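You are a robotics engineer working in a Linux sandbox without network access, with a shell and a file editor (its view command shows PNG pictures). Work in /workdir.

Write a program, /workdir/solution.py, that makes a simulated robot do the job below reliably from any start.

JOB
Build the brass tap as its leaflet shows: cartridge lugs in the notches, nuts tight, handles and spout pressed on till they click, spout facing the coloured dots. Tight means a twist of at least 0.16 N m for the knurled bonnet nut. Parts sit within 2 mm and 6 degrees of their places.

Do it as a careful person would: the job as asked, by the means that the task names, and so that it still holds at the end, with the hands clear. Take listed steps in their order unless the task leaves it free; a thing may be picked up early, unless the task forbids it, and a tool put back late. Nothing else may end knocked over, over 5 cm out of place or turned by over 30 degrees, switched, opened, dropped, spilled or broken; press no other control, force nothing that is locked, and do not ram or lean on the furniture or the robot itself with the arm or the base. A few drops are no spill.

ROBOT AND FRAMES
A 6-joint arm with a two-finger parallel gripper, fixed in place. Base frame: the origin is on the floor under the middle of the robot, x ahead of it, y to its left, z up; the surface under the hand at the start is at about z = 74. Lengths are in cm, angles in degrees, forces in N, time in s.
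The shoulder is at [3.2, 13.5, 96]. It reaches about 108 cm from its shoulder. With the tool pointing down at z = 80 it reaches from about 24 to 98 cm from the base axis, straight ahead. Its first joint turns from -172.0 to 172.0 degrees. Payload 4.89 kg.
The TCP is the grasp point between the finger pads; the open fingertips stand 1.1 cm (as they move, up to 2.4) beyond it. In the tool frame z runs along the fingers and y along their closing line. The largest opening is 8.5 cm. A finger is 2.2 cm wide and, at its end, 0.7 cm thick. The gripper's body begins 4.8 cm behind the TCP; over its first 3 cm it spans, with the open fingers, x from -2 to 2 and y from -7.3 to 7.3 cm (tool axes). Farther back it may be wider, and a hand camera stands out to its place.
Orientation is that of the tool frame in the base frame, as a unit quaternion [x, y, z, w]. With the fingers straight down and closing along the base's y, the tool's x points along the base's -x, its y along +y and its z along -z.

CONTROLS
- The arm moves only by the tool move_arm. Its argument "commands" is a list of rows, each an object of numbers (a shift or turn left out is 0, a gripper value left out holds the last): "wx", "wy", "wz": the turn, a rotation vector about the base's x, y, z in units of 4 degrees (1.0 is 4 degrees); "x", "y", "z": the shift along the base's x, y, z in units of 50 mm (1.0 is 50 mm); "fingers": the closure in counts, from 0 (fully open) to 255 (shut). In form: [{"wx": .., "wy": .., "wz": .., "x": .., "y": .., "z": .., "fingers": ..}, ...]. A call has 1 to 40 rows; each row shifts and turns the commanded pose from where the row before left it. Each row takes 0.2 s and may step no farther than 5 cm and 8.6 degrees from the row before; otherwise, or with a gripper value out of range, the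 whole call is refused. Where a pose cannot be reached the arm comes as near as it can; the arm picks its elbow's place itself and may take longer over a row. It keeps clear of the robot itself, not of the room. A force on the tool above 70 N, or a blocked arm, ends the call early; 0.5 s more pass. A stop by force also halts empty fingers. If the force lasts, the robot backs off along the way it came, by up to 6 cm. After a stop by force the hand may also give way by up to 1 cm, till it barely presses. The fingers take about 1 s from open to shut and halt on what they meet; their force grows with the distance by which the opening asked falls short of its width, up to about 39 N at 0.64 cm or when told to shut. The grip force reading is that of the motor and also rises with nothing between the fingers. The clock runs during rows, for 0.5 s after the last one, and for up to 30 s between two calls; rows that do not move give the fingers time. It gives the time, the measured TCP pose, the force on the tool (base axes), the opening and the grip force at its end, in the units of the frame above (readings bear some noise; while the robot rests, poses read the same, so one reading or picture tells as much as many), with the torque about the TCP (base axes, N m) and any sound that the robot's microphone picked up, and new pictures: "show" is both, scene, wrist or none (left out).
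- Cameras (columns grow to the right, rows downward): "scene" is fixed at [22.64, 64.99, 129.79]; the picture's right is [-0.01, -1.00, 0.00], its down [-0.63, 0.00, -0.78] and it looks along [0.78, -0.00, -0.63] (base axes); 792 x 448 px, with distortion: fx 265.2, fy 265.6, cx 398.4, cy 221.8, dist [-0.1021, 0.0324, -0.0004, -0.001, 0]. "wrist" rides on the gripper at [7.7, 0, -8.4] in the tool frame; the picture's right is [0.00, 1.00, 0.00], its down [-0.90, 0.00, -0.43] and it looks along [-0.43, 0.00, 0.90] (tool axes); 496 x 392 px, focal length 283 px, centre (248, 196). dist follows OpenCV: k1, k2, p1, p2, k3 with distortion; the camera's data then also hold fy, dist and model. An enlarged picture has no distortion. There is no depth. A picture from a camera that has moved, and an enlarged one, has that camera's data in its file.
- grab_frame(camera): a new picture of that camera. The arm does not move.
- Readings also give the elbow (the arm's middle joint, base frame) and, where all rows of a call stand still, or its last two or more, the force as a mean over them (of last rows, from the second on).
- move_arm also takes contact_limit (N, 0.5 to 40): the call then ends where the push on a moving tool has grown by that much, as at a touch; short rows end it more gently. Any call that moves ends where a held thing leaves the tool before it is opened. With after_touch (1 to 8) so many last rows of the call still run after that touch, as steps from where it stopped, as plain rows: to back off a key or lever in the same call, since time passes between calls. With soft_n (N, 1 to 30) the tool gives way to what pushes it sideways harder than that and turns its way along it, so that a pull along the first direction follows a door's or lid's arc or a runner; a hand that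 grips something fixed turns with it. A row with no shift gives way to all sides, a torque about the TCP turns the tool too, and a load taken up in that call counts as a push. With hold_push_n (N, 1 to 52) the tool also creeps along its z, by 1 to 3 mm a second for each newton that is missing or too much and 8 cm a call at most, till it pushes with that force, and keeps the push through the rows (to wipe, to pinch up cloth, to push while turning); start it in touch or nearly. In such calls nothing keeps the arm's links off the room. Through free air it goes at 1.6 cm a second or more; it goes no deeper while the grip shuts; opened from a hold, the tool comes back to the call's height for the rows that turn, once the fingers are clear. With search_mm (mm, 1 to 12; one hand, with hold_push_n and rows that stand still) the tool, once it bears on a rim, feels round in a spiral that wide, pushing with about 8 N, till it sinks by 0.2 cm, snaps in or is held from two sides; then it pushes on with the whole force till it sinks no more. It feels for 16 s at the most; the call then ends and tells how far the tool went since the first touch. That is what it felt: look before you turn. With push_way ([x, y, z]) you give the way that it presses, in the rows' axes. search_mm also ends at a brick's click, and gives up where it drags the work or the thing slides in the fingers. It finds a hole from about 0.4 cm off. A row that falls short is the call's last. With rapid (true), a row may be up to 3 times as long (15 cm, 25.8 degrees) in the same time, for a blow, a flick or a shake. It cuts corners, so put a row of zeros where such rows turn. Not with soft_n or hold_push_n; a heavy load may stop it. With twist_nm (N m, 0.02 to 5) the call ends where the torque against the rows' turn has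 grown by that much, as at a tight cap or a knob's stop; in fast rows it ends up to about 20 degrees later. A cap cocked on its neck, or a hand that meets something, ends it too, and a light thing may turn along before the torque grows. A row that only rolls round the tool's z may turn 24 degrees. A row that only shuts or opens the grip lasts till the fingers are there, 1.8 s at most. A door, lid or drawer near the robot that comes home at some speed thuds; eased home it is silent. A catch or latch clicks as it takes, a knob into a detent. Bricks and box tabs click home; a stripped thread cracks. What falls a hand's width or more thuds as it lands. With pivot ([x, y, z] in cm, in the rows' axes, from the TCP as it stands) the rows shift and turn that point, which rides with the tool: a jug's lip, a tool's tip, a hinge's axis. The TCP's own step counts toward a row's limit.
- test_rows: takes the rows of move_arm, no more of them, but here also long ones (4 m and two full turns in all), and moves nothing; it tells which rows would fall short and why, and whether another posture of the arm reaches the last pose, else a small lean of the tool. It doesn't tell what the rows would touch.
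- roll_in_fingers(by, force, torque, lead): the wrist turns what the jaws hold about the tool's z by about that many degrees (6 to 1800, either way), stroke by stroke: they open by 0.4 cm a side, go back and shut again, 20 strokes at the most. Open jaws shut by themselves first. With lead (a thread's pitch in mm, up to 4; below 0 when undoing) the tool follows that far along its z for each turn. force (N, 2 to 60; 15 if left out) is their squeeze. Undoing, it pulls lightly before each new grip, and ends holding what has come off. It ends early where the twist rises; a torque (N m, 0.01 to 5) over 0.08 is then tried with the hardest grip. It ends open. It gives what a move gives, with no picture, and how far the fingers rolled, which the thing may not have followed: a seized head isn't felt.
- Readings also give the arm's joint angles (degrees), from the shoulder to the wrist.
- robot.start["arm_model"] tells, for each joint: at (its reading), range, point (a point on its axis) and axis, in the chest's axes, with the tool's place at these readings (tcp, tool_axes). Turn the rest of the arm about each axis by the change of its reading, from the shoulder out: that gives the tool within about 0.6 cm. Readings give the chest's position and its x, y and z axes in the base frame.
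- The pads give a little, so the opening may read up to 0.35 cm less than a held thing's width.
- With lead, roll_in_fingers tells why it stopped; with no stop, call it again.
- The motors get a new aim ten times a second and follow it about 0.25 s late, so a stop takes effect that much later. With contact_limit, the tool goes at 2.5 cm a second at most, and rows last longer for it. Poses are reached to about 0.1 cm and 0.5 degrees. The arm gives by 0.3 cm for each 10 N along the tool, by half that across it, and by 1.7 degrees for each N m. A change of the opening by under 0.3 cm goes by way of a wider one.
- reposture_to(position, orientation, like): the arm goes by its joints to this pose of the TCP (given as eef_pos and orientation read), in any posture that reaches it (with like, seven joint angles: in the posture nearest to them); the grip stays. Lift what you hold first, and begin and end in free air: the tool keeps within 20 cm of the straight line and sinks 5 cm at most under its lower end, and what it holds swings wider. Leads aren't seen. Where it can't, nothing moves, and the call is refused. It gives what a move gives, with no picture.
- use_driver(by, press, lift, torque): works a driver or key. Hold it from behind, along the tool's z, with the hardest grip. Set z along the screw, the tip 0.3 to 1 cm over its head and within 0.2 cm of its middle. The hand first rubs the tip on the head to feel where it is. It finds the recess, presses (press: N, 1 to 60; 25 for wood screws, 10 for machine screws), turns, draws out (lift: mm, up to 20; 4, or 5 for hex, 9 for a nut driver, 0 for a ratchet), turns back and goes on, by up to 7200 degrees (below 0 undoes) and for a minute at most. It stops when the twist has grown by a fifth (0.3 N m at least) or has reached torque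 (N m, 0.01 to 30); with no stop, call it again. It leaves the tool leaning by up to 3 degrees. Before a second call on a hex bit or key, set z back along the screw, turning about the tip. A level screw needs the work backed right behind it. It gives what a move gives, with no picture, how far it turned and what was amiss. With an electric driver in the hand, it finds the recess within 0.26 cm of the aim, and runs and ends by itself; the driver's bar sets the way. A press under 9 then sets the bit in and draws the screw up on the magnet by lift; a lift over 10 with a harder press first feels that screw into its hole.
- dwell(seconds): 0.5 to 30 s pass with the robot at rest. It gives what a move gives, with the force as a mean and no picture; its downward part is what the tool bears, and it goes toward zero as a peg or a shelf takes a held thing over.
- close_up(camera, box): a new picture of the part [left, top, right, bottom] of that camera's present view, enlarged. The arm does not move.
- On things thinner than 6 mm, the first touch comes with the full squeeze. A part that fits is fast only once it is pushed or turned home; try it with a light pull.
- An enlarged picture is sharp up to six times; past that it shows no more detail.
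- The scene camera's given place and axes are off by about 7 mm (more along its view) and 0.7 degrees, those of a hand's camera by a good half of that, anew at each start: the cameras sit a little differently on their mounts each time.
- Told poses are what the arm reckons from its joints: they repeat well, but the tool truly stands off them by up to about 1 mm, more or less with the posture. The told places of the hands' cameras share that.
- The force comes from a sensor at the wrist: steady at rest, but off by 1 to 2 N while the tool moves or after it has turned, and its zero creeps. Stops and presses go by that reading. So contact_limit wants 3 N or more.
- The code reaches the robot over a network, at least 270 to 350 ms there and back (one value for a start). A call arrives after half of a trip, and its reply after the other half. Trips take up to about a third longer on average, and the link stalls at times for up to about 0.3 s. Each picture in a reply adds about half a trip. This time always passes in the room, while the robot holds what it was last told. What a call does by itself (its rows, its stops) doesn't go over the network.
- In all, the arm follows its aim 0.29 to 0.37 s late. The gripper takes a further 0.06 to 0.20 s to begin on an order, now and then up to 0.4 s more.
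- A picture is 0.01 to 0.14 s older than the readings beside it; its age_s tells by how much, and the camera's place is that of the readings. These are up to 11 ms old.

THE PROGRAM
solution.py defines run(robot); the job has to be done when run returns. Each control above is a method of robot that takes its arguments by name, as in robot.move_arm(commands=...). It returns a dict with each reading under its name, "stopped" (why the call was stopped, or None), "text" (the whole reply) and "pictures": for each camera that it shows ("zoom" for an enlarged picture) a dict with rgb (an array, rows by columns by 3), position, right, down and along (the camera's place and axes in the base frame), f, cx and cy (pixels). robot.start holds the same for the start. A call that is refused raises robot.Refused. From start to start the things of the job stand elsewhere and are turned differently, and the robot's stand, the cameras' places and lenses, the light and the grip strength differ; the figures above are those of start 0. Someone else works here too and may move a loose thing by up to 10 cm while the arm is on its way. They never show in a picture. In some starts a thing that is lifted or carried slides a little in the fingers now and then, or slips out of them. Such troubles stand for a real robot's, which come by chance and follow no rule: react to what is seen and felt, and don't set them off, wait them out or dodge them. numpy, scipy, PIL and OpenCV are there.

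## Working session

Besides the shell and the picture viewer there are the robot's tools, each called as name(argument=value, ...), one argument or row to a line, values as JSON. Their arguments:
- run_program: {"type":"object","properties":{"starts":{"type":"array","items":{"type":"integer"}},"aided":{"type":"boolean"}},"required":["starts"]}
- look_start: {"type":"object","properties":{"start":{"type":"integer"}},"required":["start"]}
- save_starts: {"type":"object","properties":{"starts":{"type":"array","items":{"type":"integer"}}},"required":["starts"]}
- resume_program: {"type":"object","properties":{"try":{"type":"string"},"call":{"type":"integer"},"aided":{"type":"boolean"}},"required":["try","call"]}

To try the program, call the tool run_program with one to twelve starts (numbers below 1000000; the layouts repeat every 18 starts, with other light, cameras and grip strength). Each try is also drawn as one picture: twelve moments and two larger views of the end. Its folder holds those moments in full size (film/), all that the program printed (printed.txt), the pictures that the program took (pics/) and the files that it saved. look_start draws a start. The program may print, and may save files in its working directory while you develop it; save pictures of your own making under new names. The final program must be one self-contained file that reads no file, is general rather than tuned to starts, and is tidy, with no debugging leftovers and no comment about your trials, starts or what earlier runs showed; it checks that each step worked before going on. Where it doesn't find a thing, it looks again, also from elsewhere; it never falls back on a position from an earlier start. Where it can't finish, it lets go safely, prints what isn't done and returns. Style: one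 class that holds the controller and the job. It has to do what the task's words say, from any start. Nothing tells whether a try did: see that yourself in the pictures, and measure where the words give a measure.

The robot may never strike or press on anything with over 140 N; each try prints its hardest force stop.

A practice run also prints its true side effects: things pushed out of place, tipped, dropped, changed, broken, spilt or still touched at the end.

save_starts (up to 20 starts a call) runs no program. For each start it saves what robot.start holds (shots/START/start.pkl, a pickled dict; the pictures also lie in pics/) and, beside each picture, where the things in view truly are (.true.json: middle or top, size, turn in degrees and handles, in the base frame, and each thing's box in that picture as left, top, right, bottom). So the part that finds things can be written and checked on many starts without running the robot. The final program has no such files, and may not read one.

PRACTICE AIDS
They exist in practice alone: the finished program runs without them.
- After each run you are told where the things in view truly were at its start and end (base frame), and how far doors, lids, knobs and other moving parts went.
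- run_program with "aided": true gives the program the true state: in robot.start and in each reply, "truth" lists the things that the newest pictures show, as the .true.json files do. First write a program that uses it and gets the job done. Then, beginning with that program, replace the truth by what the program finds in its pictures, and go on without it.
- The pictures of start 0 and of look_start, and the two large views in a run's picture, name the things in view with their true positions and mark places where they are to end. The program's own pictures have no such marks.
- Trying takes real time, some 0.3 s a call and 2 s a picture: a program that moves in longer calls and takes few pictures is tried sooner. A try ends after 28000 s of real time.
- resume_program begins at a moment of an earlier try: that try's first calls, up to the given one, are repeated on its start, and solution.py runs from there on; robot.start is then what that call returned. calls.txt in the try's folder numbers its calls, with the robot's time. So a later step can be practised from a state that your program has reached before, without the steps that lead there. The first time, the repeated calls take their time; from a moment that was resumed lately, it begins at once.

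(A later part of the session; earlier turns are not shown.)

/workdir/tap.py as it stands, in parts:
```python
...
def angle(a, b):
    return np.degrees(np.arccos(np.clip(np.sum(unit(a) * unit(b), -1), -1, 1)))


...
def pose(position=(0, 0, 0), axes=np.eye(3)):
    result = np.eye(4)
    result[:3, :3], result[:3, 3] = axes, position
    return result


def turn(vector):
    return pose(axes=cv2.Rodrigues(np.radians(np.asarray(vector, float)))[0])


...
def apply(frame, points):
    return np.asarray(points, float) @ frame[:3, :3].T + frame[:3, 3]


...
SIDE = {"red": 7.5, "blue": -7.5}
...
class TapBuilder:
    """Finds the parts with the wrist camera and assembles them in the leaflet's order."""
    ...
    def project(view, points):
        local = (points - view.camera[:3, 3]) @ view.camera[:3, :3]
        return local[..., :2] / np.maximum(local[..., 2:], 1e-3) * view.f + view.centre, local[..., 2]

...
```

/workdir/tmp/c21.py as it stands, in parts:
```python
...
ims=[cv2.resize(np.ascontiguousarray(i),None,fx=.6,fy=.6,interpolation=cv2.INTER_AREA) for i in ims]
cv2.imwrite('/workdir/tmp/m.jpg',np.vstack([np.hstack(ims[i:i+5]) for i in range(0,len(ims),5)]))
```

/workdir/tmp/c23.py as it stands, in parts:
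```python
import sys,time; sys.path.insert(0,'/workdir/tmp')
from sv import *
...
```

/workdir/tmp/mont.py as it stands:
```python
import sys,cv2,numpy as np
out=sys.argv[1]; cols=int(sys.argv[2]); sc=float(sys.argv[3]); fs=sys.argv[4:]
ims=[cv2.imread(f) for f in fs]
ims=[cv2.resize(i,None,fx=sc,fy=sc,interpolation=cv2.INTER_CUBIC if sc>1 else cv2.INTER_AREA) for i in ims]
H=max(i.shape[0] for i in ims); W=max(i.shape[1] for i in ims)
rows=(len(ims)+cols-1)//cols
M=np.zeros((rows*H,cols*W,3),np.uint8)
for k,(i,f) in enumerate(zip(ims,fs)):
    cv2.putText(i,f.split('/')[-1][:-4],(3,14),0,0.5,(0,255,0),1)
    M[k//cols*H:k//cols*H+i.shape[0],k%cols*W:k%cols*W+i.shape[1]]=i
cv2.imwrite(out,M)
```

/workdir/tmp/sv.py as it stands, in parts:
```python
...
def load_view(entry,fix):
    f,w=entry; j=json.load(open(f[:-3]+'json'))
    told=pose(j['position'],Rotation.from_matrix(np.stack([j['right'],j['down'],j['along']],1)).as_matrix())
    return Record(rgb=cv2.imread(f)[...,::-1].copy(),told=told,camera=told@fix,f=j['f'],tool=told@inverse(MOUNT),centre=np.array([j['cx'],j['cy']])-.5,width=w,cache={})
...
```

run_program(
  starts=[120,121,122,123,124,125,126,127,128,129,130,131],
)

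```text
start 120: the program ran to its end; ended at 788 s after 312 calls; force stops 0; side effects: none; picture: runs/034_start120/film.png
truly, at the start (base frame, cm): red valve cartridge middle [67.1, 41.5, 78.0], turned 72.0 degrees; blue valve cartridge middle [82.5, 33.0, 78.0], turned -147.0 degrees; spout collar middle [77.7, 10.8, 76.2], turned -87.0 degrees; knurled bonnet nut middle [54.4, 30.6, 76.0], turned 151.0 degrees; red tap handle middle [74.9, 17.5, 76.7], turned -32.0 degrees; knurled bonnet nut middle [74.7, 39.4, 76.0], turned 30.0 degrees; blue tap handle middle [84.7, 38.8, 76.1], turned 94.0 degrees; brass spout middle [63.7, -20.4, 77.3], turned 100.0 degrees
truly, at the end (base frame, cm): spout collar middle [61.9, 6.5, 82.1], turned -146.0 degrees; knurled bonnet nut middle [61.9, -1.0, 83.4], turned 98.0 degrees; red tap handle middle [62.0, 14.0, 86.0], turned -29.0 degrees; knurled bonnet nut middle [61.9, 14.0, 83.4], turned 17.0 degrees; blue tap handle middle [61.9, -1.0, 86.0], turned 68.0 degrees; brass spout middle [57.2, 6.5, 92.3], turned -90.0 degrees; tap body middle [61.9, 6.5, 79.7], turned -90.0 degrees
The tap is built.

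start 121: the program ran to its end; ended at 827 s after 320 calls; force stops 0; side effects: none; picture: runs/034_start121/film.png
truly, at the start (base frame, cm): red valve cartridge middle [45.0, 24.0, 75.0], turned -92.0 degrees; blue valve cartridge middle [65.4, 45.9, 78.0], turned 66.0 degrees; spout collar middle [67.9, 15.6, 76.2], turned 145.0 degrees; knurled bonnet nut middle [70.2, 33.9, 76.0], turned -12.0 degrees; red tap handle middle [53.7, 35.8, 76.7], turned -10.0 degrees; knurled bonnet nut middle [53.1, 43.8, 76.0], turned -38.0 degrees; blue tap handle middle [80.1, 41.6, 75.5], turned 164.0 degrees; brass spout middle [58.7, -15.4, 77.3], turned 98.0 degrees; tap body middle [56.9, 11.5, 79.7], turned -90.0 degrees
truly, at the end (base frame, cm): spout collar middle [57.0, 11.5, 82.1], turned 85.0 degrees; knurled bonnet nut middle [56.9, 19.0, 83.4], turned -24.0 degrees; red tap handle middle [56.9, 19.0, 86.0], turned -31.0 degrees; knurled bonnet nut middle [56.9, 4.0, 83.4], turned -79.0 degrees; blue tap handle middle [56.9, 4.0, 86.0], turned 146.0 degrees; brass spout middle [52.2, 11.5, 92.3], turned -90.0 degrees; tap body middle [56.9, 11.5, 79.7], turned -90.0 degrees
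The tap is built.

start 122: the program ran to its end; ended at 783 s after 307 calls; force stops 0; side effects: none; picture: runs/034_start122/film.png
truly, at the start (base frame, cm): red valve cartridge middle [70.4, 16.5, 78.0], turned -139.0 degrees; blue valve cartridge middle [79.7, 26.1, 78.0], turned 124.0 degrees; spout collar middle [75.5, 6.3, 76.2], turned 148.0 degrees; knurled bonnet nut middle [53.8, 45.6, 76.0], turned -90.0 degrees; red tap handle middle [51.3, 33.7, 76.2], turned 103.0 degrees; knurled bonnet nut middle [56.8, 39.2, 76.0], turned -81.0 degrees; blue tap handle middle [75.0, 32.6, 76.7], turned 116.0 degrees; brass spout middle [63.7, -15.5, 77.3], turned 98.0 degrees; tap body middle [61.9, 11.5, 79.7], turned -90.0 degrees
truly, at the end (base frame, cm): spout collar middle [61.9, 11.5, 82.1], turned 98.0 degrees; knurled bonnet nut middle [61.9, 19.0, 83.4], turned -104.0 degrees; red tap handle middle [61.9, 19.0, 86.0], turned 152.0 degrees; knurled bonnet nut middle [61.9, 4.0, 83.4], turned -114.0 degrees; blue tap handle middle [61.9, 4.0, 86.0], turned 101.0 degrees; brass spout middle [57.2, 11.5, 92.3], turned -90.0 degrees; tap body middle [61.9, 11.5, 79.7], turned -90.0 degrees
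Setback: the handle is no longer where it was seen.
The tap is built.

start 123: the program ran to its end; ended at 735 s after 290 calls; force stops 0; side effects: none; picture: runs/034_start123/film.png
truly, at the start (base frame, cm): red valve cartridge middle [73.6, 15.2, 78.0], turned 2.0 degrees; blue valve cartridge middle [65.6, 40.0, 78.0], turned -104.0 degrees; spout collar middle [76.5, -5.1, 76.2], turned 75.0 degrees; knurled bonnet nut middle [51.3, 18.0, 75.4], turned 64.0 degrees; red tap handle middle [73.6, 32.6, 76.7], turned -105.0 degrees; knurled bonnet nut middle [51.1, 33.9, 75.4], turned -120.0 degrees; blue tap handle middle [53.0, 50.6, 76.7], turned 53.0 degrees; brass spout middle [63.7, -10.5, 77.3], turned 98.0 degrees; tap body middle [61.9, 16.5, 79.7], turned -90.0 degrees; grey parts board middle [67.9, 16.5, 75.2], turned -90.0 degrees
truly, at the end (base frame, cm): spout collar middle [61.9, 16.5, 82.1], turned 138.0 degrees; knurled bonnet nut middle [61.8, 24.0, 83.4], turned 75.0 degrees; red tap handle middle [61.8, 24.0, 86.0], turned -96.0 degrees; knurled bonnet nut middle [61.8, 9.0, 83.4], turned -148.0 degrees; blue tap handle middle [61.9, 9.0, 86.0], turned 21.0 degrees; brass spout middle [57.1, 16.5, 92.3], turned -89.0 degrees; tap body middle [61.8, 16.5, 79.7], turned -90.0 degrees
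The tap is built.

start 124: the program ran to its end; ended at 756 s after 288 calls; force stops 0; side effects: none; picture: runs/034_start124/film.png
truly, at the start (base frame, cm): red valve cartridge middle [80.8, 33.1, 76.8], turned -31.0 degrees; blue valve cartridge middle [69.3, 18.7, 78.0], turned 22.0 degrees; spout collar middle [74.5, -15.3, 76.2], turned -102.0 degrees; knurled bonnet nut middle [60.3, 30.2, 76.0], turned 44.0 degrees; red tap handle middle [48.4, 28.0, 76.7], turned -81.0 degrees; knurled bonnet nut middle [58.8, 38.4, 76.0], turned -164.0 degrees; blue tap handle middle [70.8, 13.5, 76.7], turned 109.0 degrees; brass spout middle [58.7, -20.4, 77.3], turned 98.0 degrees; tap body middle [56.9, 6.5, 79.7], turned -90.0 degrees; grey parts board middle [62.9, 6.5, 75.2], turned -90.0 degrees; tap leaflet middle [90.3, 4.6, 87.3], turned -92.0 degrees
truly, at the end (base frame, cm): spout collar middle [57.0, 6.5, 82.1], turned -118.0 degrees; knurled bonnet nut middle [56.9, 14.0, 83.4], turned 34.0 degrees; red tap handle middle [56.9, 14.0, 86.0], turned -105.0 degrees; knurled bonnet nut middle [56.9, -1.0, 83.4], turned 154.0 degrees; blue tap handle middle [56.9, -1.0, 86.0], turned 97.0 degrees; brass spout middle [52.2, 6.4, 92.3], turned -89.0 degrees; tap body middle [56.9, 6.5, 79.7], turned -90.0 degrees
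The tap is built.

start 125: the program ran to its end; ended at 775 s after 312 calls; force stops 0; side effects: none; picture: runs/034_start125/film.png
truly, at the start (base frame, cm): red valve cartridge middle [36.3, 83.2, 76.8], turned -123.0 degrees; blue valve cartridge middle [44.2, 65.8, 78.0], turned -76.0 degrees; spout collar middle [70.6, 40.4, 76.2], turned -144.0 degrees; knurled bonnet nut middle [58.7, 48.9, 76.0], turned 134.0 degrees; red tap handle middle [55.3, 56.6, 76.7], turned 31.0 degrees; knurled bonnet nut middle [30.4, 86.3, 75.4], turned -178.0 degrees; blue tap handle middle [23.8, 75.6, 76.7], turned 136.0 degrees; brass spout middle [63.0, 27.0, 77.3], turned 146.0 degrees
truly, at the end (base frame, cm): spout collar middle [42.8, 44.8, 82.1], turned -176.0 degrees; knurled bonnet nut middle [37.4, 50.1, 83.4], turned 148.0 degrees; red tap handle middle [37.4, 50.2, 86.0], turned 45.0 degrees; knurled bonnet nut middle [48.0, 39.5, 83.4], turned 133.0 degrees; blue tap handle middle [48.0, 39.6, 86.0], turned 60.0 degrees; brass spout middle [39.3, 41.5, 92.3], turned -46.0 degrees; tap body middle [42.7, 44.8, 79.7], turned -45.0 degrees
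The tap is built.

start 126: the program ran to its end; ended at 737 s after 299 calls; force stops 0; side effects: none; picture: runs/034_start126/film.png
truly, at the start (base frame, cm): red valve cartridge middle [49.0, 54.8, 78.0], turned -127.0 degrees; blue valve cartridge middle [51.1, 71.1, 76.8], turned -45.0 degrees; spout collar middle [59.7, 13.2, 75.8], turned -143.0 degrees; knurled bonnet nut middle [65.4, 40.5, 76.0], turned 85.0 degrees; red tap handle middle [34.1, 44.8, 76.7], turned -134.0 degrees; knurled bonnet nut middle [46.7, 59.7, 76.0], turned 119.0 degrees; blue tap handle middle [54.7, 50.5, 76.7], turned -112.0 degrees; brass spout middle [77.2, 12.9, 77.3], turned 144.0 degrees; red napkin middle [23.5, 70.1, 75.5], its own corners [[24.2, 76.3, 74.1], [31.8, 76.5, 74.1], [27.1, 59.8, 74.6], [10.5, 71.6, 74.1]], 35% lying open; tap body middle [56.9, 30.7, 79.7], turned -45.0 degrees; grey parts board middle [61.1, 34.9, 75.2], turned -45.0 degrees
truly, at the end (base frame, cm): spout collar middle [56.9, 30.7, 82.1], turned -137.0 degrees; knurled bonnet nut middle [62.2, 25.4, 83.4], turned 72.0 degrees; red tap handle middle [51.6, 36.0, 86.0], turned -151.0 degrees; knurled bonnet nut middle [51.6, 36.0, 83.4], turned 89.0 degrees; blue tap handle middle [62.2, 25.4, 86.0], turned -142.0 degrees; brass spout middle [53.5, 27.3, 92.3], turned -44.0 degrees; tap body middle [56.9, 30.7, 79.7], turned -45.0 degrees
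Setback: the collar is no longer where it was seen.
The tap is built.

start 127: the program ran to its end; ended at 756 s after 292 calls; force stops 0; side effects: none; picture: runs/034_start127/film.png
truly, at the start (base frame, cm): red valve cartridge middle [70.7, 18.6, 78.0], turned -142.0 degrees; blue valve cartridge middle [59.8, 44.1, 78.0], turned 123.0 degrees; spout collar middle [71.3, 5.5, 76.2], turned 178.0 degrees; knurled bonnet nut middle [77.8, 31.2, 76.0], turned -132.0 degrees; red tap handle middle [58.3, 32.7, 76.7], turned -99.0 degrees; knurled bonnet nut middle [72.0, 23.9, 76.0], turned 95.0 degrees; blue tap handle middle [76.4, 17.8, 76.7], turned -148.0 degrees; brass spout middle [63.7, -10.4, 77.3], turned 99.0 degrees; tap body middle [61.9, 16.5, 79.7], turned -90.0 degrees; grey parts board middle [67.9, 16.5, 75.2], turned -90.0 degrees
truly, at the end (base frame, cm): spout collar middle [61.9, 16.6, 82.1], turned -147.0 degrees; knurled bonnet nut middle [61.9, 9.0, 83.4], turned -154.0 degrees; red tap handle middle [61.9, 24.1, 86.0], turned -156.0 degrees; knurled bonnet nut middle [61.9, 24.0, 83.4], turned 80.0 degrees; blue tap handle middle [61.9, 9.0, 86.0], turned -145.0 degrees; brass spout middle [57.2, 16.5, 92.3], turned -89.0 degrees; tap body middle [61.9, 16.5, 79.7], turned -90.0 degrees
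The tap is built.

start 128: the program ran to its end; ended at 896 s after 378 calls; force stops 0; side effects: none; picture: runs/034_start128/film.png
truly, at the start (base frame, cm): red valve cartridge middle [69.6, 36.3, 78.0], turned 140.0 degrees; blue valve cartridge middle [90.1, 37.4, 76.8], turned 168.0 degrees; spout collar middle [90.1, -19.5, 75.6], turned 164.0 degrees; knurled bonnet nut middle [76.7, 7.7, 76.0], turned 171.0 degrees; red tap handle middle [84.6, 26.2, 76.7], turned -56.0 degrees; knurled bonnet nut middle [85.3, 47.1, 76.0], turned 57.0 degrees; blue tap handle middle [65.0, 29.1, 76.7], turned -40.0 degrees; brass spout middle [68.7, -15.5, 77.3], turned 100.0 degrees
truly, at the end (base frame, cm): spout collar middle [66.9, 11.5, 82.1], turned 135.0 degrees; knurled bonnet nut middle [66.9, 4.0, 83.4], turned 163.0 degrees; red tap handle middle [67.0, 19.0, 86.0], turned -54.0 degrees; knurled bonnet nut middle [66.9, 19.0, 83.4], turned 39.0 degrees; blue tap handle middle [66.9, 4.0, 86.0], turned -100.0 degrees; brass spout middle [62.2, 11.5, 92.3], turned -90.0 degrees; tap body middle [66.9, 11.5, 79.7], turned -90.0 degrees
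The tap is built.

start 129: the program ran to its end; ended at 709 s after 285 calls; force stops 0; side effects: none; picture: runs/034_start129/film.png
truly, at the start (base frame, cm): red valve cartridge middle [46.4, 22.6, 76.8], turned -56.0 degrees; blue valve cartridge middle [52.5, 46.9, 78.0], turned 166.0 degrees; spout collar middle [74.5, -9.9, 76.2], turned -29.0 degrees; knurled bonnet nut middle [68.2, 3.9, 76.0], turned -130.0 degrees; red tap handle middle [68.7, 21.0, 76.7], turned 115.0 degrees; knurled bonnet nut middle [71.7, 33.6, 76.0], turned 145.0 degrees; blue tap handle middle [82.8, 43.9, 75.5], turned -117.0 degrees; brass spout middle [58.7, -15.4, 77.3], turned 100.0 degrees
truly, at the end (base frame, cm): spout collar middle [57.0, 11.5, 82.1], turned -56.0 degrees; knurled bonnet nut middle [56.9, 4.0, 83.4], turned -138.0 degrees; red tap handle middle [56.9, 19.0, 86.0], turned 112.0 degrees; knurled bonnet nut middle [56.9, 19.0, 83.4], turned 132.0 degrees; blue tap handle middle [56.9, 4.0, 86.0], turned -143.0 degrees; brass spout middle [52.2, 11.6, 92.3], turned -91.0 degrees; tap body middle [56.9, 11.5, 79.7], turned -90.0 degrees
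The tap is built.

start 130: the program ran to its end; ended at 889 s after 372 calls; force stops 0; side effects: none; picture: runs/034_start130/film.png
truly, at the start (base frame, cm): red valve cartridge middle [79.7, 18.7, 78.0], turned 145.0 degrees; spout collar middle [80.2, 6.8, 76.2], turned 137.0 degrees; knurled bonnet nut middle [51.1, 23.4, 75.4], turned -110.0 degrees; red tap handle middle [73.4, 15.0, 76.7], turned 31.0 degrees; knurled bonnet nut middle [71.6, 33.2, 76.0], turned -120.0 degrees; blue tap handle middle [49.6, 37.3, 75.8], turned -101.0 degrees; brass spout middle [63.7, -10.4, 77.3], turned 100.0 degrees; tap body middle [61.9, 16.5, 79.7], turned -90.0 degrees; grey parts board middle [67.9, 16.5, 75.2], turned -90.0 degrees
truly, at the end (base frame, cm): spout collar middle [61.9, 16.6, 82.1], turned 92.0 degrees; knurled bonnet nut middle [61.9, 9.0, 83.4], turned -138.0 degrees; red tap handle middle [61.9, 24.1, 86.0], turned 34.0 degrees; knurled bonnet nut middle [61.9, 24.0, 83.4], turned 168.0 degrees; blue tap handle middle [61.9, 9.0, 86.0], turned -13.0 degrees; brass spout middle [57.2, 16.5, 92.3], turned -90.0 degrees; tap body middle [61.9, 16.5, 79.7], turned -90.0 degrees
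The tap is built.

start 131: the program ran to its end; ended at 930 s after 382 calls; force stops 0; side effects: none; picture: runs/034_start131/film.png
truly, at the start (base frame, cm): red valve cartridge middle [86.1, 38.8, 76.8], turned -98.0 degrees; blue valve cartridge middle [81.7, 13.4, 78.0], turned -143.0 degrees; spout collar middle [77.7, -6.4, 76.2], turned -69.0 degrees; knurled bonnet nut middle [57.0, 34.9, 76.0], turned 99.0 degrees; red tap handle middle [63.3, 33.9, 76.7], turned -27.0 degrees; knurled bonnet nut middle [76.3, 19.3, 76.0], turned -112.0 degrees; blue tap handle middle [79.6, 42.4, 76.7], turned 33.0 degrees; brass spout middle [63.7, -15.5, 77.3], turned 100.0 degrees; tap body middle [61.9, 11.5, 79.7], turned -90.0 degrees; grey parts board middle [67.9, 11.5, 75.2], turned -90.0 degrees
truly, at the end (base frame, cm): spout collar middle [61.9, 11.5, 82.1], turned -105.0 degrees; knurled bonnet nut middle [61.9, 19.0, 83.4], turned 85.0 degrees; red tap handle middle [61.9, 19.0, 86.0], turned -40.0 degrees; knurled bonnet nut middle [61.9, 4.0, 83.4], turned -135.0 degrees; blue tap handle middle [61.9, 4.0, 86.0], turned 46.0 degrees; brass spout middle [57.2, 11.5, 92.3], turned -90.0 degrees; tap body middle [61.9, 11.5, 79.7], turned -90.0 degrees
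Setback: the cartridge left the fingers.
Setback: the nut left the fingers.
Setback: the handle left the fingers.
The tap is built.
```

```bash
cd /workdir; ls runs/034_start131 runs/034_start131/film; head -5 runs/034_start131/calls.txt | cut -c1-250; grep -c . runs/034_start131/calls.txt; grep -n "roll_in" runs/034_start131/calls.txt | cut -c1-250; ls runs/034_start131/pics | head -8; ls runs/034_start131/pics | wc -l
```

```text
runs/034_start131:
calls.txt
film
film.png
pics
printed.txt
solution.py

runs/034_start131/film:
00_0s.png
01_28s.png
02_70s.png
03_98s.png
04_126s.png
05_186s.png
06_233s.png
07_322s.png
08_461s.png
09_635s.png
10_876s.png
11_930s.png
1 1.1 s move_arm
2 1.4 s grab_frame
3 3.6 s move_arm
4 3.9 s close_up
5 4.4 s close_up
382
157:157 391.5 s roll_in_fingers
158:158 414.9 s roll_in_fingers
207:207 570.4 s roll_in_fingers
208:208 594.6 s roll_in_fingers
000_scene.json
000_scene.png
000_wrist.json
000_wrist.png
002_wrist.json
002_wrist.png
004_zoom.json
004_zoom.png
220
```

View /workdir/runs/034_start131/film.png

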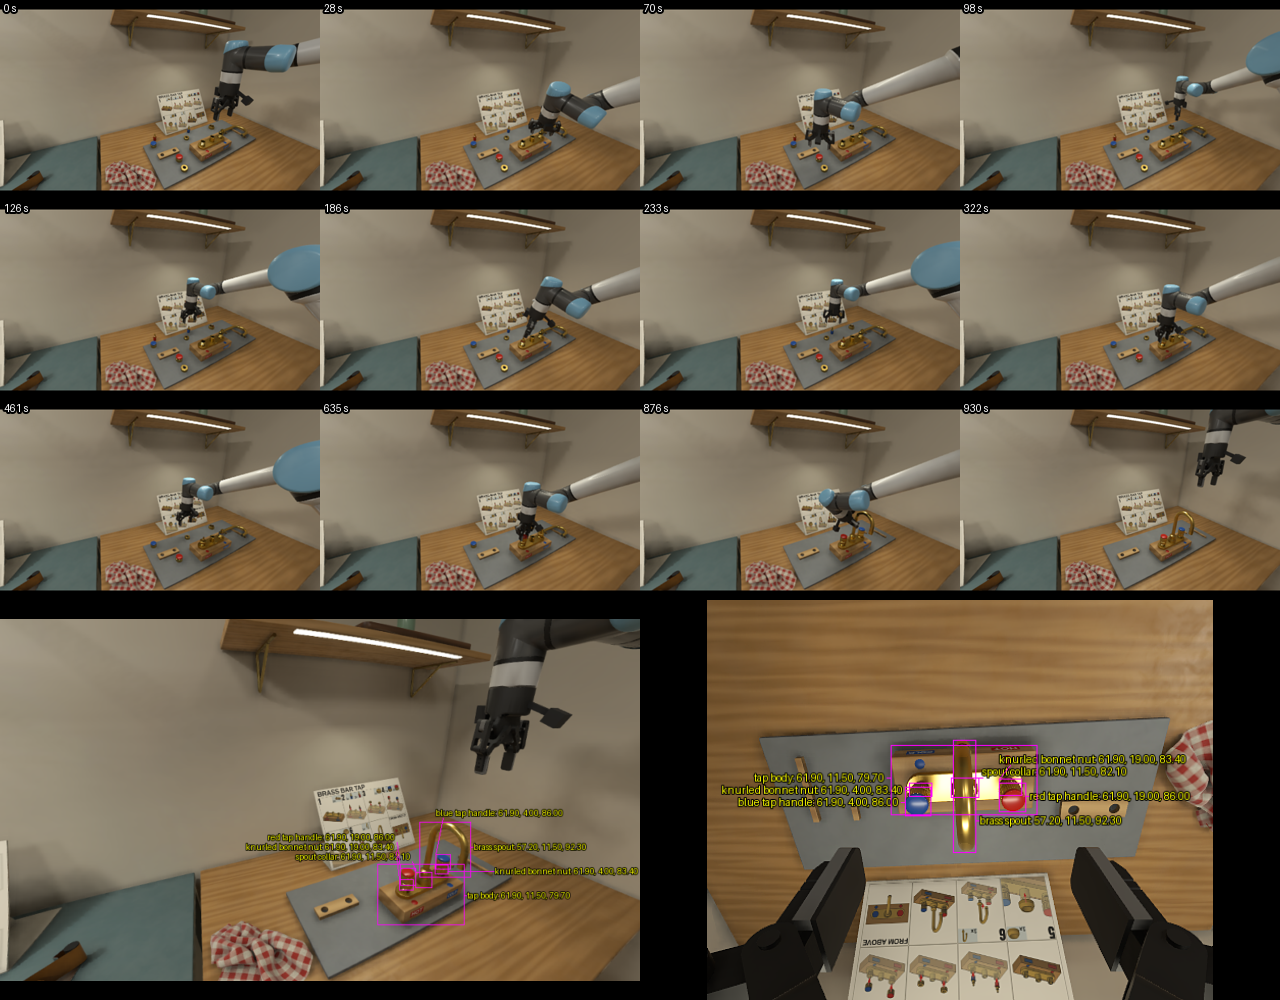

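```bash
cd /workdir && cat > tmp/c25.py <<'E'
import sys,json,glob,os; sys.path.insert(0,'/workdir/tmp')
from sv import *
run=sys.argv[1]; taps=eval(sys.argv[2]); ims=[]
for s,(x,y,yw) in taps.items():
    T=pose((x,y,74))@turn((yw+90)*Z); fs=sorted(glob.glob('/workdir/runs/%s_start%d/pics/*_zoom.png'%(run,s)),key=lambda f:int(os.path.basename(f).split('_')[0]))
    for side in ('red','blue'):
        p=apply(T,(0,SIDE[side],7.1+5.6*.65)); got=None
        for f in fs:
            v=load_view((f,8.5),np.eye(4)); px,d=TapBuilder.project(v,p)
            if np.linalg.norm(px-(248,196))<32 and 15<d<27 and angle(p-v.camera[:3,3],-Z)>25: got=v; break
        im=got.rgb[60:340,100:400,::-1].copy() if got else np.zeros((280,300,3),np.uint8)
        im=cv2.resize(im,None,fx=.8,fy=.8,interpolation=cv2.INTER_AREA); cv2.putText(im,'%d %s'%(s,side),(4,16),0,.55,(255,255,255),2); ims.append(im)
while len(ims)%6: ims.append(ims[0]*0)
cv2.imwrite('/workdir/tmp/m.jpg',np.vstack([np.hstack(ims[i:i+6]) for i in range(0,len(ims),6)]))
E
python3 tmp/c25.py 034 "{120:(61.9,6.5,-90),121:(56.9,11.5,-90),122:(61.9,11.5,-90),123:(61.9,16.5,-90),124:(56.9,6.5,-90),125:(42.7,44.8,-45),126:(56.9,30.7,-45),127:(61.9,16.5,-90),128:(66.9,11.5,-90),129:(56.9,11.5,-90),130:(61.9,16.5,-90),131:(61.9,11.5,-90)}"
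```

```text
(no output)
```

View /workdir/tmp/m.jpg

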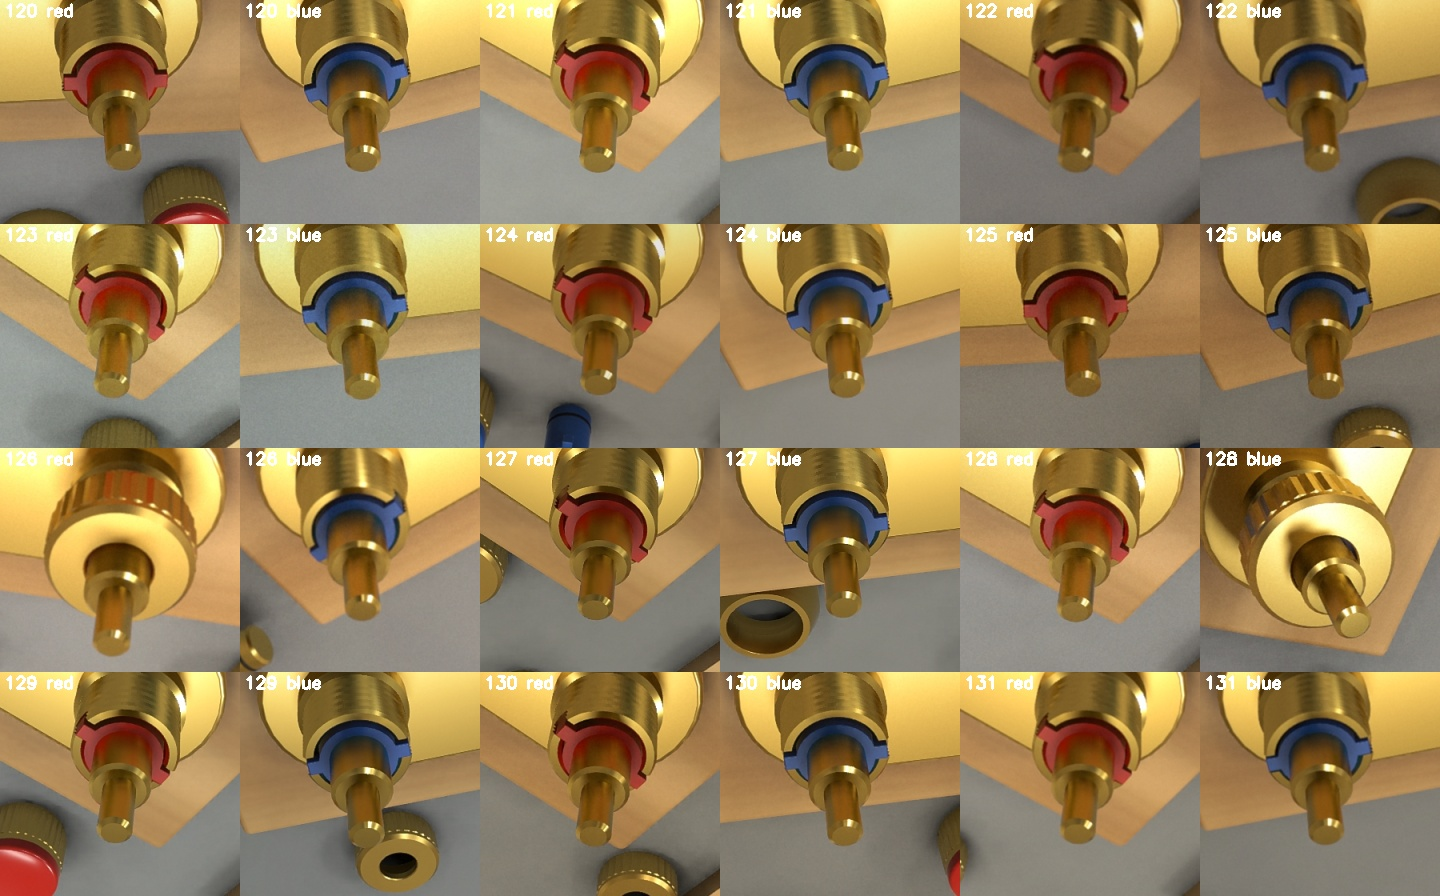

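```bash
cd /workdir && sed -i 's/<32 and/<float(sys.argv[3]) and/' tmp/c25.py && python3 tmp/c25.py 034 "{126:(56.9,30.7,-45),128:(66.9,11.5,-90)}" 60; cmp solution.py solution_e18.py && echo same
```

```text
same
```

View /workdir/tmp/m.jpg

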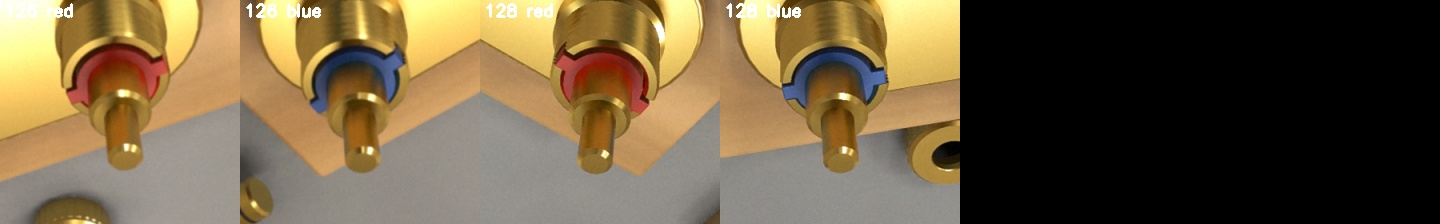

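run_program(
  starts=[132,133,134,135,136,137,138,139,140,141,142,143],
)

```text
start 132: the program ran to its end; ended at 812 s after 328 calls; force stops 0; side effects: none; picture: runs/035_start132/film.png
truly, at the start (base frame, cm): red valve cartridge middle [74.2, 40.4, 78.0], turned -88.0 degrees; blue valve cartridge middle [76.7, 16.4, 78.0], turned -83.0 degrees; spout collar middle [77.4, -24.0, 76.2], turned 41.0 degrees; knurled bonnet nut middle [70.7, 21.7, 76.0], turned 4.0 degrees; red tap handle middle [76.7, 45.8, 76.7], turned 36.0 degrees; knurled bonnet nut middle [86.7, 37.5, 74.8], turned -135.0 degrees; blue tap handle middle [58.3, 46.0, 76.7], turned 93.0 degrees; brass spout middle [63.7, -15.4, 77.3], turned 99.0 degrees; tap body middle [61.9, 11.5, 79.7], turned -90.0 degrees
truly, at the end (base frame, cm): spout collar middle [62.0, 11.6, 82.1], turned 27.0 degrees; knurled bonnet nut middle [61.9, 4.0, 83.4], turned -14.0 degrees; red tap handle middle [61.9, 19.1, 86.0], turned 16.0 degrees; knurled bonnet nut middle [61.9, 19.0, 83.4], turned -152.0 degrees; blue tap handle middle [61.9, 4.1, 86.0], turned 41.0 degrees; brass spout middle [57.2, 11.5, 92.3], turned -90.0 degrees; tap body middle [61.9, 11.5, 79.7], turned -90.0 degrees
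Setback: the nut left the fingers.
The tap is built.

start 133: the program ran to its end; ended at 794 s after 334 calls; force stops 0; side effects: none; picture: runs/035_start133/film.png
truly, at the start (base frame, cm): red valve cartridge middle [48.4, 44.9, 78.0], turned 62.0 degrees; blue valve cartridge middle [46.3, 30.7, 76.8], turned -40.0 degrees; spout collar middle [71.4, 22.9, 76.2], turned 42.0 degrees; knurled bonnet nut middle [47.1, 37.0, 75.6], turned -125.0 degrees; red tap handle middle [62.4, 33.5, 76.7], turned -22.0 degrees; knurled bonnet nut middle [57.0, 50.2, 76.0], turned 175.0 degrees; blue tap handle middle [70.5, 16.6, 76.7], turned -94.0 degrees; brass spout middle [58.7, -10.5, 77.3], turned 99.0 degrees; tap body middle [56.9, 16.5, 79.7], turned -90.0 degrees; grey parts board middle [62.9, 16.5, 75.2], turned -90.0 degrees; tap leaflet middle [90.7, 12.9, 87.3], turned -90.0 degrees
truly, at the end (base frame, cm): spout collar middle [56.9, 16.5, 82.1], turned -20.0 degrees; knurled bonnet nut middle [56.9, 9.0, 83.4], turned -146.0 degrees; red tap handle middle [56.9, 24.0, 86.0], turned -34.0 degrees; knurled bonnet nut middle [56.9, 24.0, 83.4], turned 142.0 degrees; blue tap handle middle [57.0, 9.1, 86.0], turned -127.0 degrees; brass spout middle [52.2, 16.4, 92.3], turned -89.0 degrees; tap body middle [56.9, 16.5, 79.7], turned -90.0 degrees
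Setback: the handle left the fingers.
Setback: the collar left the fingers.
The tap is built.

start 134: the program ran to its end; ended at 1036 s after 425 calls; force stops 0; side effects: none; picture: runs/035_start134/film.png
truly, at the start (base frame, cm): red valve cartridge middle [76.2, 19.8, 78.0], turned -138.0 degrees; blue valve cartridge middle [73.2, 38.6, 78.0], turned 155.0 degrees; spout collar middle [74.9, 8.8, 76.2], turned -112.0 degrees; knurled bonnet nut middle [76.9, 32.5, 76.0], turned -84.0 degrees; red tap handle middle [81.2, 62.2, 75.8], turned 10.0 degrees; knurled bonnet nut middle [63.9, 56.1, 76.0], turned -58.0 degrees; blue tap handle middle [53.8, 53.0, 76.7], turned 20.0 degrees; brass spout middle [63.7, -5.4, 77.3], turned 99.0 degrees; tap body middle [61.9, 21.5, 79.7], turned -90.0 degrees
truly, at the end (base frame, cm): spout collar middle [61.9, 21.5, 82.1], turned -93.0 degrees; knurled bonnet nut middle [61.9, 14.0, 83.4], turned -88.0 degrees; red tap handle middle [61.9, 29.1, 86.0], turned 15.0 degrees; knurled bonnet nut middle [61.9, 29.0, 83.4], turned -74.0 degrees; blue tap handle middle [61.9, 14.1, 86.0], turned -28.0 degrees; brass spout middle [57.2, 21.5, 92.3], turned -89.0 degrees; tap body middle [61.9, 21.5, 79.7], turned -90.0 degrees
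Setback: the handle left the fingers.
Setback: the collar is no longer where it was seen.
Setback: the collar does not go down to its place.
The tap is built.

start 135: the program ran to its end; ended at 116 s after 58 calls; force stops 0; side effects: none; picture: runs/035_start135/film.png
truly, at the start (base frame, cm): red valve cartridge middle [82.4, 21.5, 78.0], turned 76.0 degrees; blue valve cartridge middle [60.2, 31.3, 78.0], turned -74.0 degrees; spout collar middle [83.9, -22.3, 76.2], turned 48.0 degrees; knurled bonnet nut middle [84.7, 26.7, 76.0], turned -65.0 degrees; red tap handle middle [68.2, 27.6, 76.7], turned 31.0 degrees; knurled bonnet nut middle [60.2, 41.2, 76.0], turned -59.0 degrees; blue tap handle middle [82.7, 12.4, 76.7], turned -33.0 degrees; brass spout middle [68.7, -20.5, 77.3], turned 99.0 degrees; red napkin middle [71.2, 58.0, 75.5], its own corners [[76.1, 61.8, 74.1], [81.5, 56.6, 74.1], [66.4, 48.1, 74.6], [63.0, 68.2, 74.1]], 35% lying open
truly, at the end (base frame, cm): red valve cartridge middle [82.4, 21.5, 78.0], turned 76.0 degrees; blue valve cartridge middle [60.2, 31.3, 78.0], turned -74.0 degrees; spout collar middle [83.9, -22.3, 76.2], turned 48.0 degrees; knurled bonnet nut middle [84.7, 26.7, 76.0], turned -65.0 degrees; red tap handle middle [68.2, 27.6, 76.7], turned 31.0 degrees; knurled bonnet nut middle [60.2, 41.2, 76.0], turned -59.0 degrees; blue tap handle middle [82.7, 12.4, 76.7], turned -33.0 degrees; brass spout middle [68.7, -20.5, 77.3], turned 99.0 degrees
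Stopped: the tap body is nowhere to be seen.
Not done: red cartridge, blue cartridge, red nut, blue nut, red handle, blue handle, middle collar, middle spout

start 136: the program ran to its end; ended at 781 s after 313 calls; force stops 0; side effects: none; picture: runs/035_start136/film.png
truly, at the start (base frame, cm): red valve cartridge middle [83.6, 32.9, 78.0], turned -53.0 degrees; blue valve cartridge middle [94.2, 48.7, 76.8], turned -56.0 degrees; spout collar middle [86.8, -12.3, 76.2], turned 63.0 degrees; knurled bonnet nut middle [61.0, 26.6, 75.4], turned -126.0 degrees; red tap handle middle [87.9, 23.7, 76.7], turned 119.0 degrees; knurled bonnet nut middle [85.9, 42.7, 76.0], turned -56.0 degrees; blue tap handle middle [81.4, 14.4, 76.7], turned 144.0 degrees; brass spout middle [73.7, -5.4, 77.3], turned 100.0 degrees; tap body middle [71.9, 21.5, 79.7], turned -90.0 degrees
truly, at the end (base frame, cm): spout collar middle [71.9, 21.5, 82.1], turned 127.0 degrees; knurled bonnet nut middle [71.9, 14.0, 83.4], turned -135.0 degrees; red tap handle middle [71.9, 29.1, 86.0], turned 119.0 degrees; knurled bonnet nut middle [71.9, 29.0, 83.4], turned -42.0 degrees; blue tap handle middle [71.9, 14.1, 86.0], turned 175.0 degrees; brass spout middle [67.2, 21.4, 92.3], turned -89.0 degrees; tap body middle [71.9, 21.5, 79.7], turned -90.0 degrees
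The tap is built.

start 137: the program ran to its end; ended at 1073 s after 441 calls; force stops 0; side effects: none; picture: runs/035_start137/film.png
truly, at the start (base frame, cm): red valve cartridge middle [85.8, 25.6, 78.0], turned -163.0 degrees; blue valve cartridge middle [86.6, 31.1, 78.0], turned -142.0 degrees; spout collar middle [88.1, 5.6, 76.2], turned -158.0 degrees; knurled bonnet nut middle [75.2, 41.6, 76.0], turned -39.0 degrees; red tap handle middle [90.9, 56.9, 76.7], turned 27.0 degrees; knurled bonnet nut middle [84.0, 43.8, 76.0], turned 50.0 degrees; blue tap handle middle [63.1, 51.8, 76.7], turned 29.0 degrees; brass spout middle [73.7, -5.4, 77.3], turned 100.0 degrees; tap body middle [71.9, 21.5, 79.7], turned -90.0 degrees
truly, at the end (base frame, cm): spout collar middle [71.8, 21.5, 82.1], turned -90.0 degrees; knurled bonnet nut middle [71.9, 14.0, 83.4], turned -50.0 degrees; red tap handle middle [71.9, 29.1, 86.0], turned 2.0 degrees; knurled bonnet nut middle [71.9, 29.0, 83.4], turned 81.0 degrees; blue tap handle middle [71.9, 14.0, 86.0], turned 81.0 degrees; brass spout middle [67.2, 21.5, 92.3], turned -90.0 degrees; tap body middle [71.9, 21.5, 79.7], turned -90.0 degrees
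Setback: the handle left the fingers.
Setback: the handle left the fingers.
The tap is built.

start 138: the program ran to its end; ended at 796 s after 325 calls; force stops 0; side effects: none; picture: runs/035_start138/film.png
truly, at the start (base frame, cm): red valve cartridge middle [67.1, 41.5, 78.0], turned 72.0 degrees; blue valve cartridge middle [82.5, 33.0, 78.0], turned -147.0 degrees; spout collar middle [77.7, 10.8, 76.2], turned -87.0 degrees; knurled bonnet nut middle [54.4, 30.6, 76.0], turned 151.0 degrees; red tap handle middle [74.9, 17.5, 76.7], turned -32.0 degrees; knurled bonnet nut middle [74.7, 39.4, 76.0], turned 30.0 degrees; blue tap handle middle [84.7, 38.8, 76.1], turned 94.0 degrees; brass spout middle [63.7, -20.5, 77.3], turned 100.0 degrees; tap body middle [61.9, 6.5, 79.7], turned -90.0 degrees; grey parts board middle [67.9, 6.5, 75.2], turned -90.0 degrees
truly, at the end (base frame, cm): spout collar middle [61.9, 6.5, 82.1], turned -135.0 degrees; knurled bonnet nut middle [61.9, -1.0, 83.4], turned 99.0 degrees; red tap handle middle [61.9, 14.0, 86.0], turned -44.0 degrees; knurled bonnet nut middle [61.9, 14.0, 83.4], turned 17.0 degrees; blue tap handle middle [61.9, -1.0, 86.0], turned 56.0 degrees; brass spout middle [57.2, 6.5, 92.3], turned -90.0 degrees; tap body middle [61.9, 6.5, 79.7], turned -90.0 degrees
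Setback: the handle is no longer where it was seen.
The tap is built.

start 139: the program ran to its end; ended at 786 s after 311 calls; force stops 0; side effects: none; picture: runs/035_start139/film.png
truly, at the start (base frame, cm): red valve cartridge middle [45.0, 24.0, 75.0], turned -92.0 degrees; blue valve cartridge middle [65.4, 45.9, 78.0], turned 66.0 degrees; spout collar middle [67.9, 15.6, 76.2], turned 145.0 degrees; knurled bonnet nut middle [70.2, 33.9, 76.0], turned -12.0 degrees; red tap handle middle [53.7, 35.8, 76.7], turned -10.0 degrees; knurled bonnet nut middle [53.1, 43.8, 76.0], turned -38.0 degrees; blue tap handle middle [80.1, 41.6, 75.5], turned 164.0 degrees; brass spout middle [58.7, -15.4, 77.3], turned 98.0 degrees
truly, at the end (base frame, cm): spout collar middle [56.9, 11.5, 82.1], turned 78.0 degrees; knurled bonnet nut middle [56.9, 19.0, 83.4], turned -28.0 degrees; red tap handle middle [56.9, 19.0, 86.0], turned -22.0 degrees; knurled bonnet nut middle [56.9, 4.0, 83.4], turned -79.0 degrees; blue tap handle middle [56.9, 4.0, 86.0], turned 146.0 degrees; brass spout middle [52.1, 11.5, 92.3], turned -90.0 degrees; tap body middle [56.9, 11.5, 79.7], turned -90.0 degrees
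The tap is built.

start 140: the program ran to its end; ended at 756 s after 314 calls; force stops 0; side effects: none; picture: runs/035_start140/film.png
truly, at the start (base frame, cm): red valve cartridge middle [70.4, 16.5, 78.0], turned -139.0 degrees; blue valve cartridge middle [79.7, 26.1, 78.0], turned 124.0 degrees; spout collar middle [75.5, 6.3, 76.2], turned 148.0 degrees; knurled bonnet nut middle [53.8, 45.6, 76.0], turned -90.0 degrees; red tap handle middle [51.3, 33.7, 76.2], turned 103.0 degrees; knurled bonnet nut middle [56.8, 39.2, 76.0], turned -81.0 degrees; blue tap handle middle [75.0, 32.6, 76.7], turned 116.0 degrees; brass spout middle [63.7, -15.5, 77.3], turned 98.0 degrees; tap body middle [61.9, 11.5, 79.7], turned -90.0 degrees; red napkin middle [66.2, 63.0, 75.5], its own corners [[71.1, 66.8, 74.1], [76.5, 61.6, 74.1], [61.4, 53.1, 74.6], [58.0, 73.2, 74.1]], 35% lying open
truly, at the end (base frame, cm): spout collar middle [61.9, 11.5, 82.1], turned -152.0 degrees; knurled bonnet nut middle [61.9, 4.0, 83.4], turned -137.0 degrees; red tap handle middle [61.9, 19.0, 86.0], turned 75.0 degrees; knurled bonnet nut middle [61.9, 19.0, 83.4], turned -112.0 degrees; blue tap handle middle [61.9, 4.0, 86.0], turned 84.0 degrees; brass spout middle [57.2, 11.5, 92.3], turned -90.0 degrees; tap body middle [61.9, 11.5, 79.7], turned -90.0 degrees
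Setback: the nut left the fingers.
The tap is built.

start 141: the program ran to its end; ended at 738 s after 294 calls; force stops 0; side effects: none; picture: runs/035_start141/film.png
truly, at the start (base frame, cm): red valve cartridge middle [73.6, 15.2, 78.0], turned 2.0 degrees; blue valve cartridge middle [65.6, 40.0, 78.0], turned -104.0 degrees; spout collar middle [76.5, -5.1, 76.2], turned 75.0 degrees; knurled bonnet nut middle [51.3, 18.0, 75.4], turned 64.0 degrees; red tap handle middle [73.6, 32.6, 76.7], turned -105.0 degrees; knurled bonnet nut middle [51.1, 33.9, 75.4], turned -120.0 degrees; blue tap handle middle [53.0, 50.6, 76.7], turned 53.0 degrees; brass spout middle [63.7, -10.5, 77.3], turned 98.0 degrees
truly, at the end (base frame, cm): spout collar middle [61.9, 16.5, 82.1], turned 135.0 degrees; knurled bonnet nut middle [61.9, 9.0, 83.4], turned 70.0 degrees; red tap handle middle [61.9, 24.0, 86.0], turned -87.0 degrees; knurled bonnet nut middle [61.9, 24.0, 83.4], turned -137.0 degrees; blue tap handle middle [61.9, 9.0, 86.0], turned 8.0 degrees; brass spout middle [57.2, 16.5, 92.3], turned -90.0 degrees; tap body middle [61.9, 16.5, 79.7], turned -90.0 degrees
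The tap is built.

start 142: the program ran to its end; ended at 706 s after 283 calls; force stops 0; side effects: none; picture: runs/035_start142/film.png
truly, at the start (base frame, cm): red valve cartridge middle [80.8, 33.1, 76.8], turned -31.0 degrees; blue valve cartridge middle [69.3, 18.7, 78.0], turned 22.0 degrees; spout collar middle [74.5, -15.3, 76.2], turned -102.0 degrees; knurled bonnet nut middle [60.3, 30.2, 76.0], turned 44.0 degrees; red tap handle middle [48.4, 28.0, 76.7], turned -81.0 degrees; knurled bonnet nut middle [58.8, 38.4, 76.0], turned -164.0 degrees; blue tap handle middle [70.8, 13.5, 76.7], turned 109.0 degrees; brass spout middle [58.7, -20.5, 77.3], turned 98.0 degrees; tap body middle [56.9, 6.5, 79.7], turned -90.0 degrees; grey parts board middle [62.9, 6.5, 75.2], turned -90.0 degrees
truly, at the end (base frame, cm): spout collar middle [56.9, 6.5, 82.1], turned -141.0 degrees; knurled bonnet nut middle [56.9, 14.0, 83.4], turned 47.0 degrees; red tap handle middle [56.9, 14.0, 86.0], turned -99.0 degrees; knurled bonnet nut middle [56.9, -1.0, 83.4], turned 148.0 degrees; blue tap handle middle [56.9, -1.0, 86.0], turned 85.0 degrees; brass spout middle [52.1, 6.4, 92.3], turned -89.0 degrees; tap body middle [56.9, 6.5, 79.7], turned -90.0 degrees
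The tap is built.

start 143: the program ran to its end; ended at 821 s after 333 calls; force stops 0; side effects: none; picture: runs/035_start143/film.png
truly, at the start (base frame, cm): red valve cartridge middle [36.3, 83.2, 76.8], turned -123.0 degrees; blue valve cartridge middle [44.2, 65.8, 78.0], turned -76.0 degrees; spout collar middle [70.6, 40.4, 76.2], turned -144.0 degrees; knurled bonnet nut middle [58.7, 48.9, 76.0], turned 134.0 degrees; red tap handle middle [55.3, 56.6, 76.7], turned 31.0 degrees; knurled bonnet nut middle [30.4, 86.3, 75.4], turned -178.0 degrees; blue tap handle middle [23.8, 75.6, 76.7], turned 136.0 degrees; brass spout middle [63.0, 27.0, 77.3], turned 146.0 degrees; tap body middle [42.7, 44.8, 79.7], turned -45.0 degrees; grey parts board middle [47.0, 49.1, 75.2], turned -45.0 degrees
truly, at the end (base frame, cm): spout collar middle [42.8, 44.8, 82.1], turned -170.0 degrees; knurled bonnet nut middle [37.4, 50.1, 83.4], turned 148.0 degrees; red tap handle middle [37.4, 50.2, 86.0], turned 42.0 degrees; knurled bonnet nut middle [48.0, 39.5, 83.4], turned 137.0 degrees; blue tap handle middle [48.1, 39.6, 86.0], turned 61.0 degrees; brass spout middle [39.4, 41.4, 92.3], turned -44.0 degrees; tap body middle [42.7, 44.8, 79.7], turned -45.0 degrees
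Setback: the nut left the fingers.
The tap is built.
```

```bash
cd /workdir && export OMP_NUM_THREADS=1 OPENBLAS_NUM_THREADS=1; cat runs/035_start135/calls.txt | awk '{printf "%s ", $4}' | sed 's/move_arm/m/g'; echo; ls runs/035_start135/pics/*_wrist.png runs/035_start135/pics/*_zoom.png 2>/dev/null | wc -l; python3 tmp/mont.py tmp/m.png 3 1.0 $(ls runs/035_start135/pics/*_wrist.png | head -6)
```

```text
m grab_frame m grab_frame m grab_frame m grab_frame m grab_frame m grab_frame m grab_frame m grab_frame m grab_frame m grab_frame grab_frame m grab_frame m grab_frame m grab_frame m grab_frame m grab_frame m grab_frame m grab_frame m grab_frame m grab_frame grab_frame m grab_frame m grab_frame m grab_frame m grab_frame m grab_frame m grab_frame m grab_frame m grab_frame m grab_frame 
31
```

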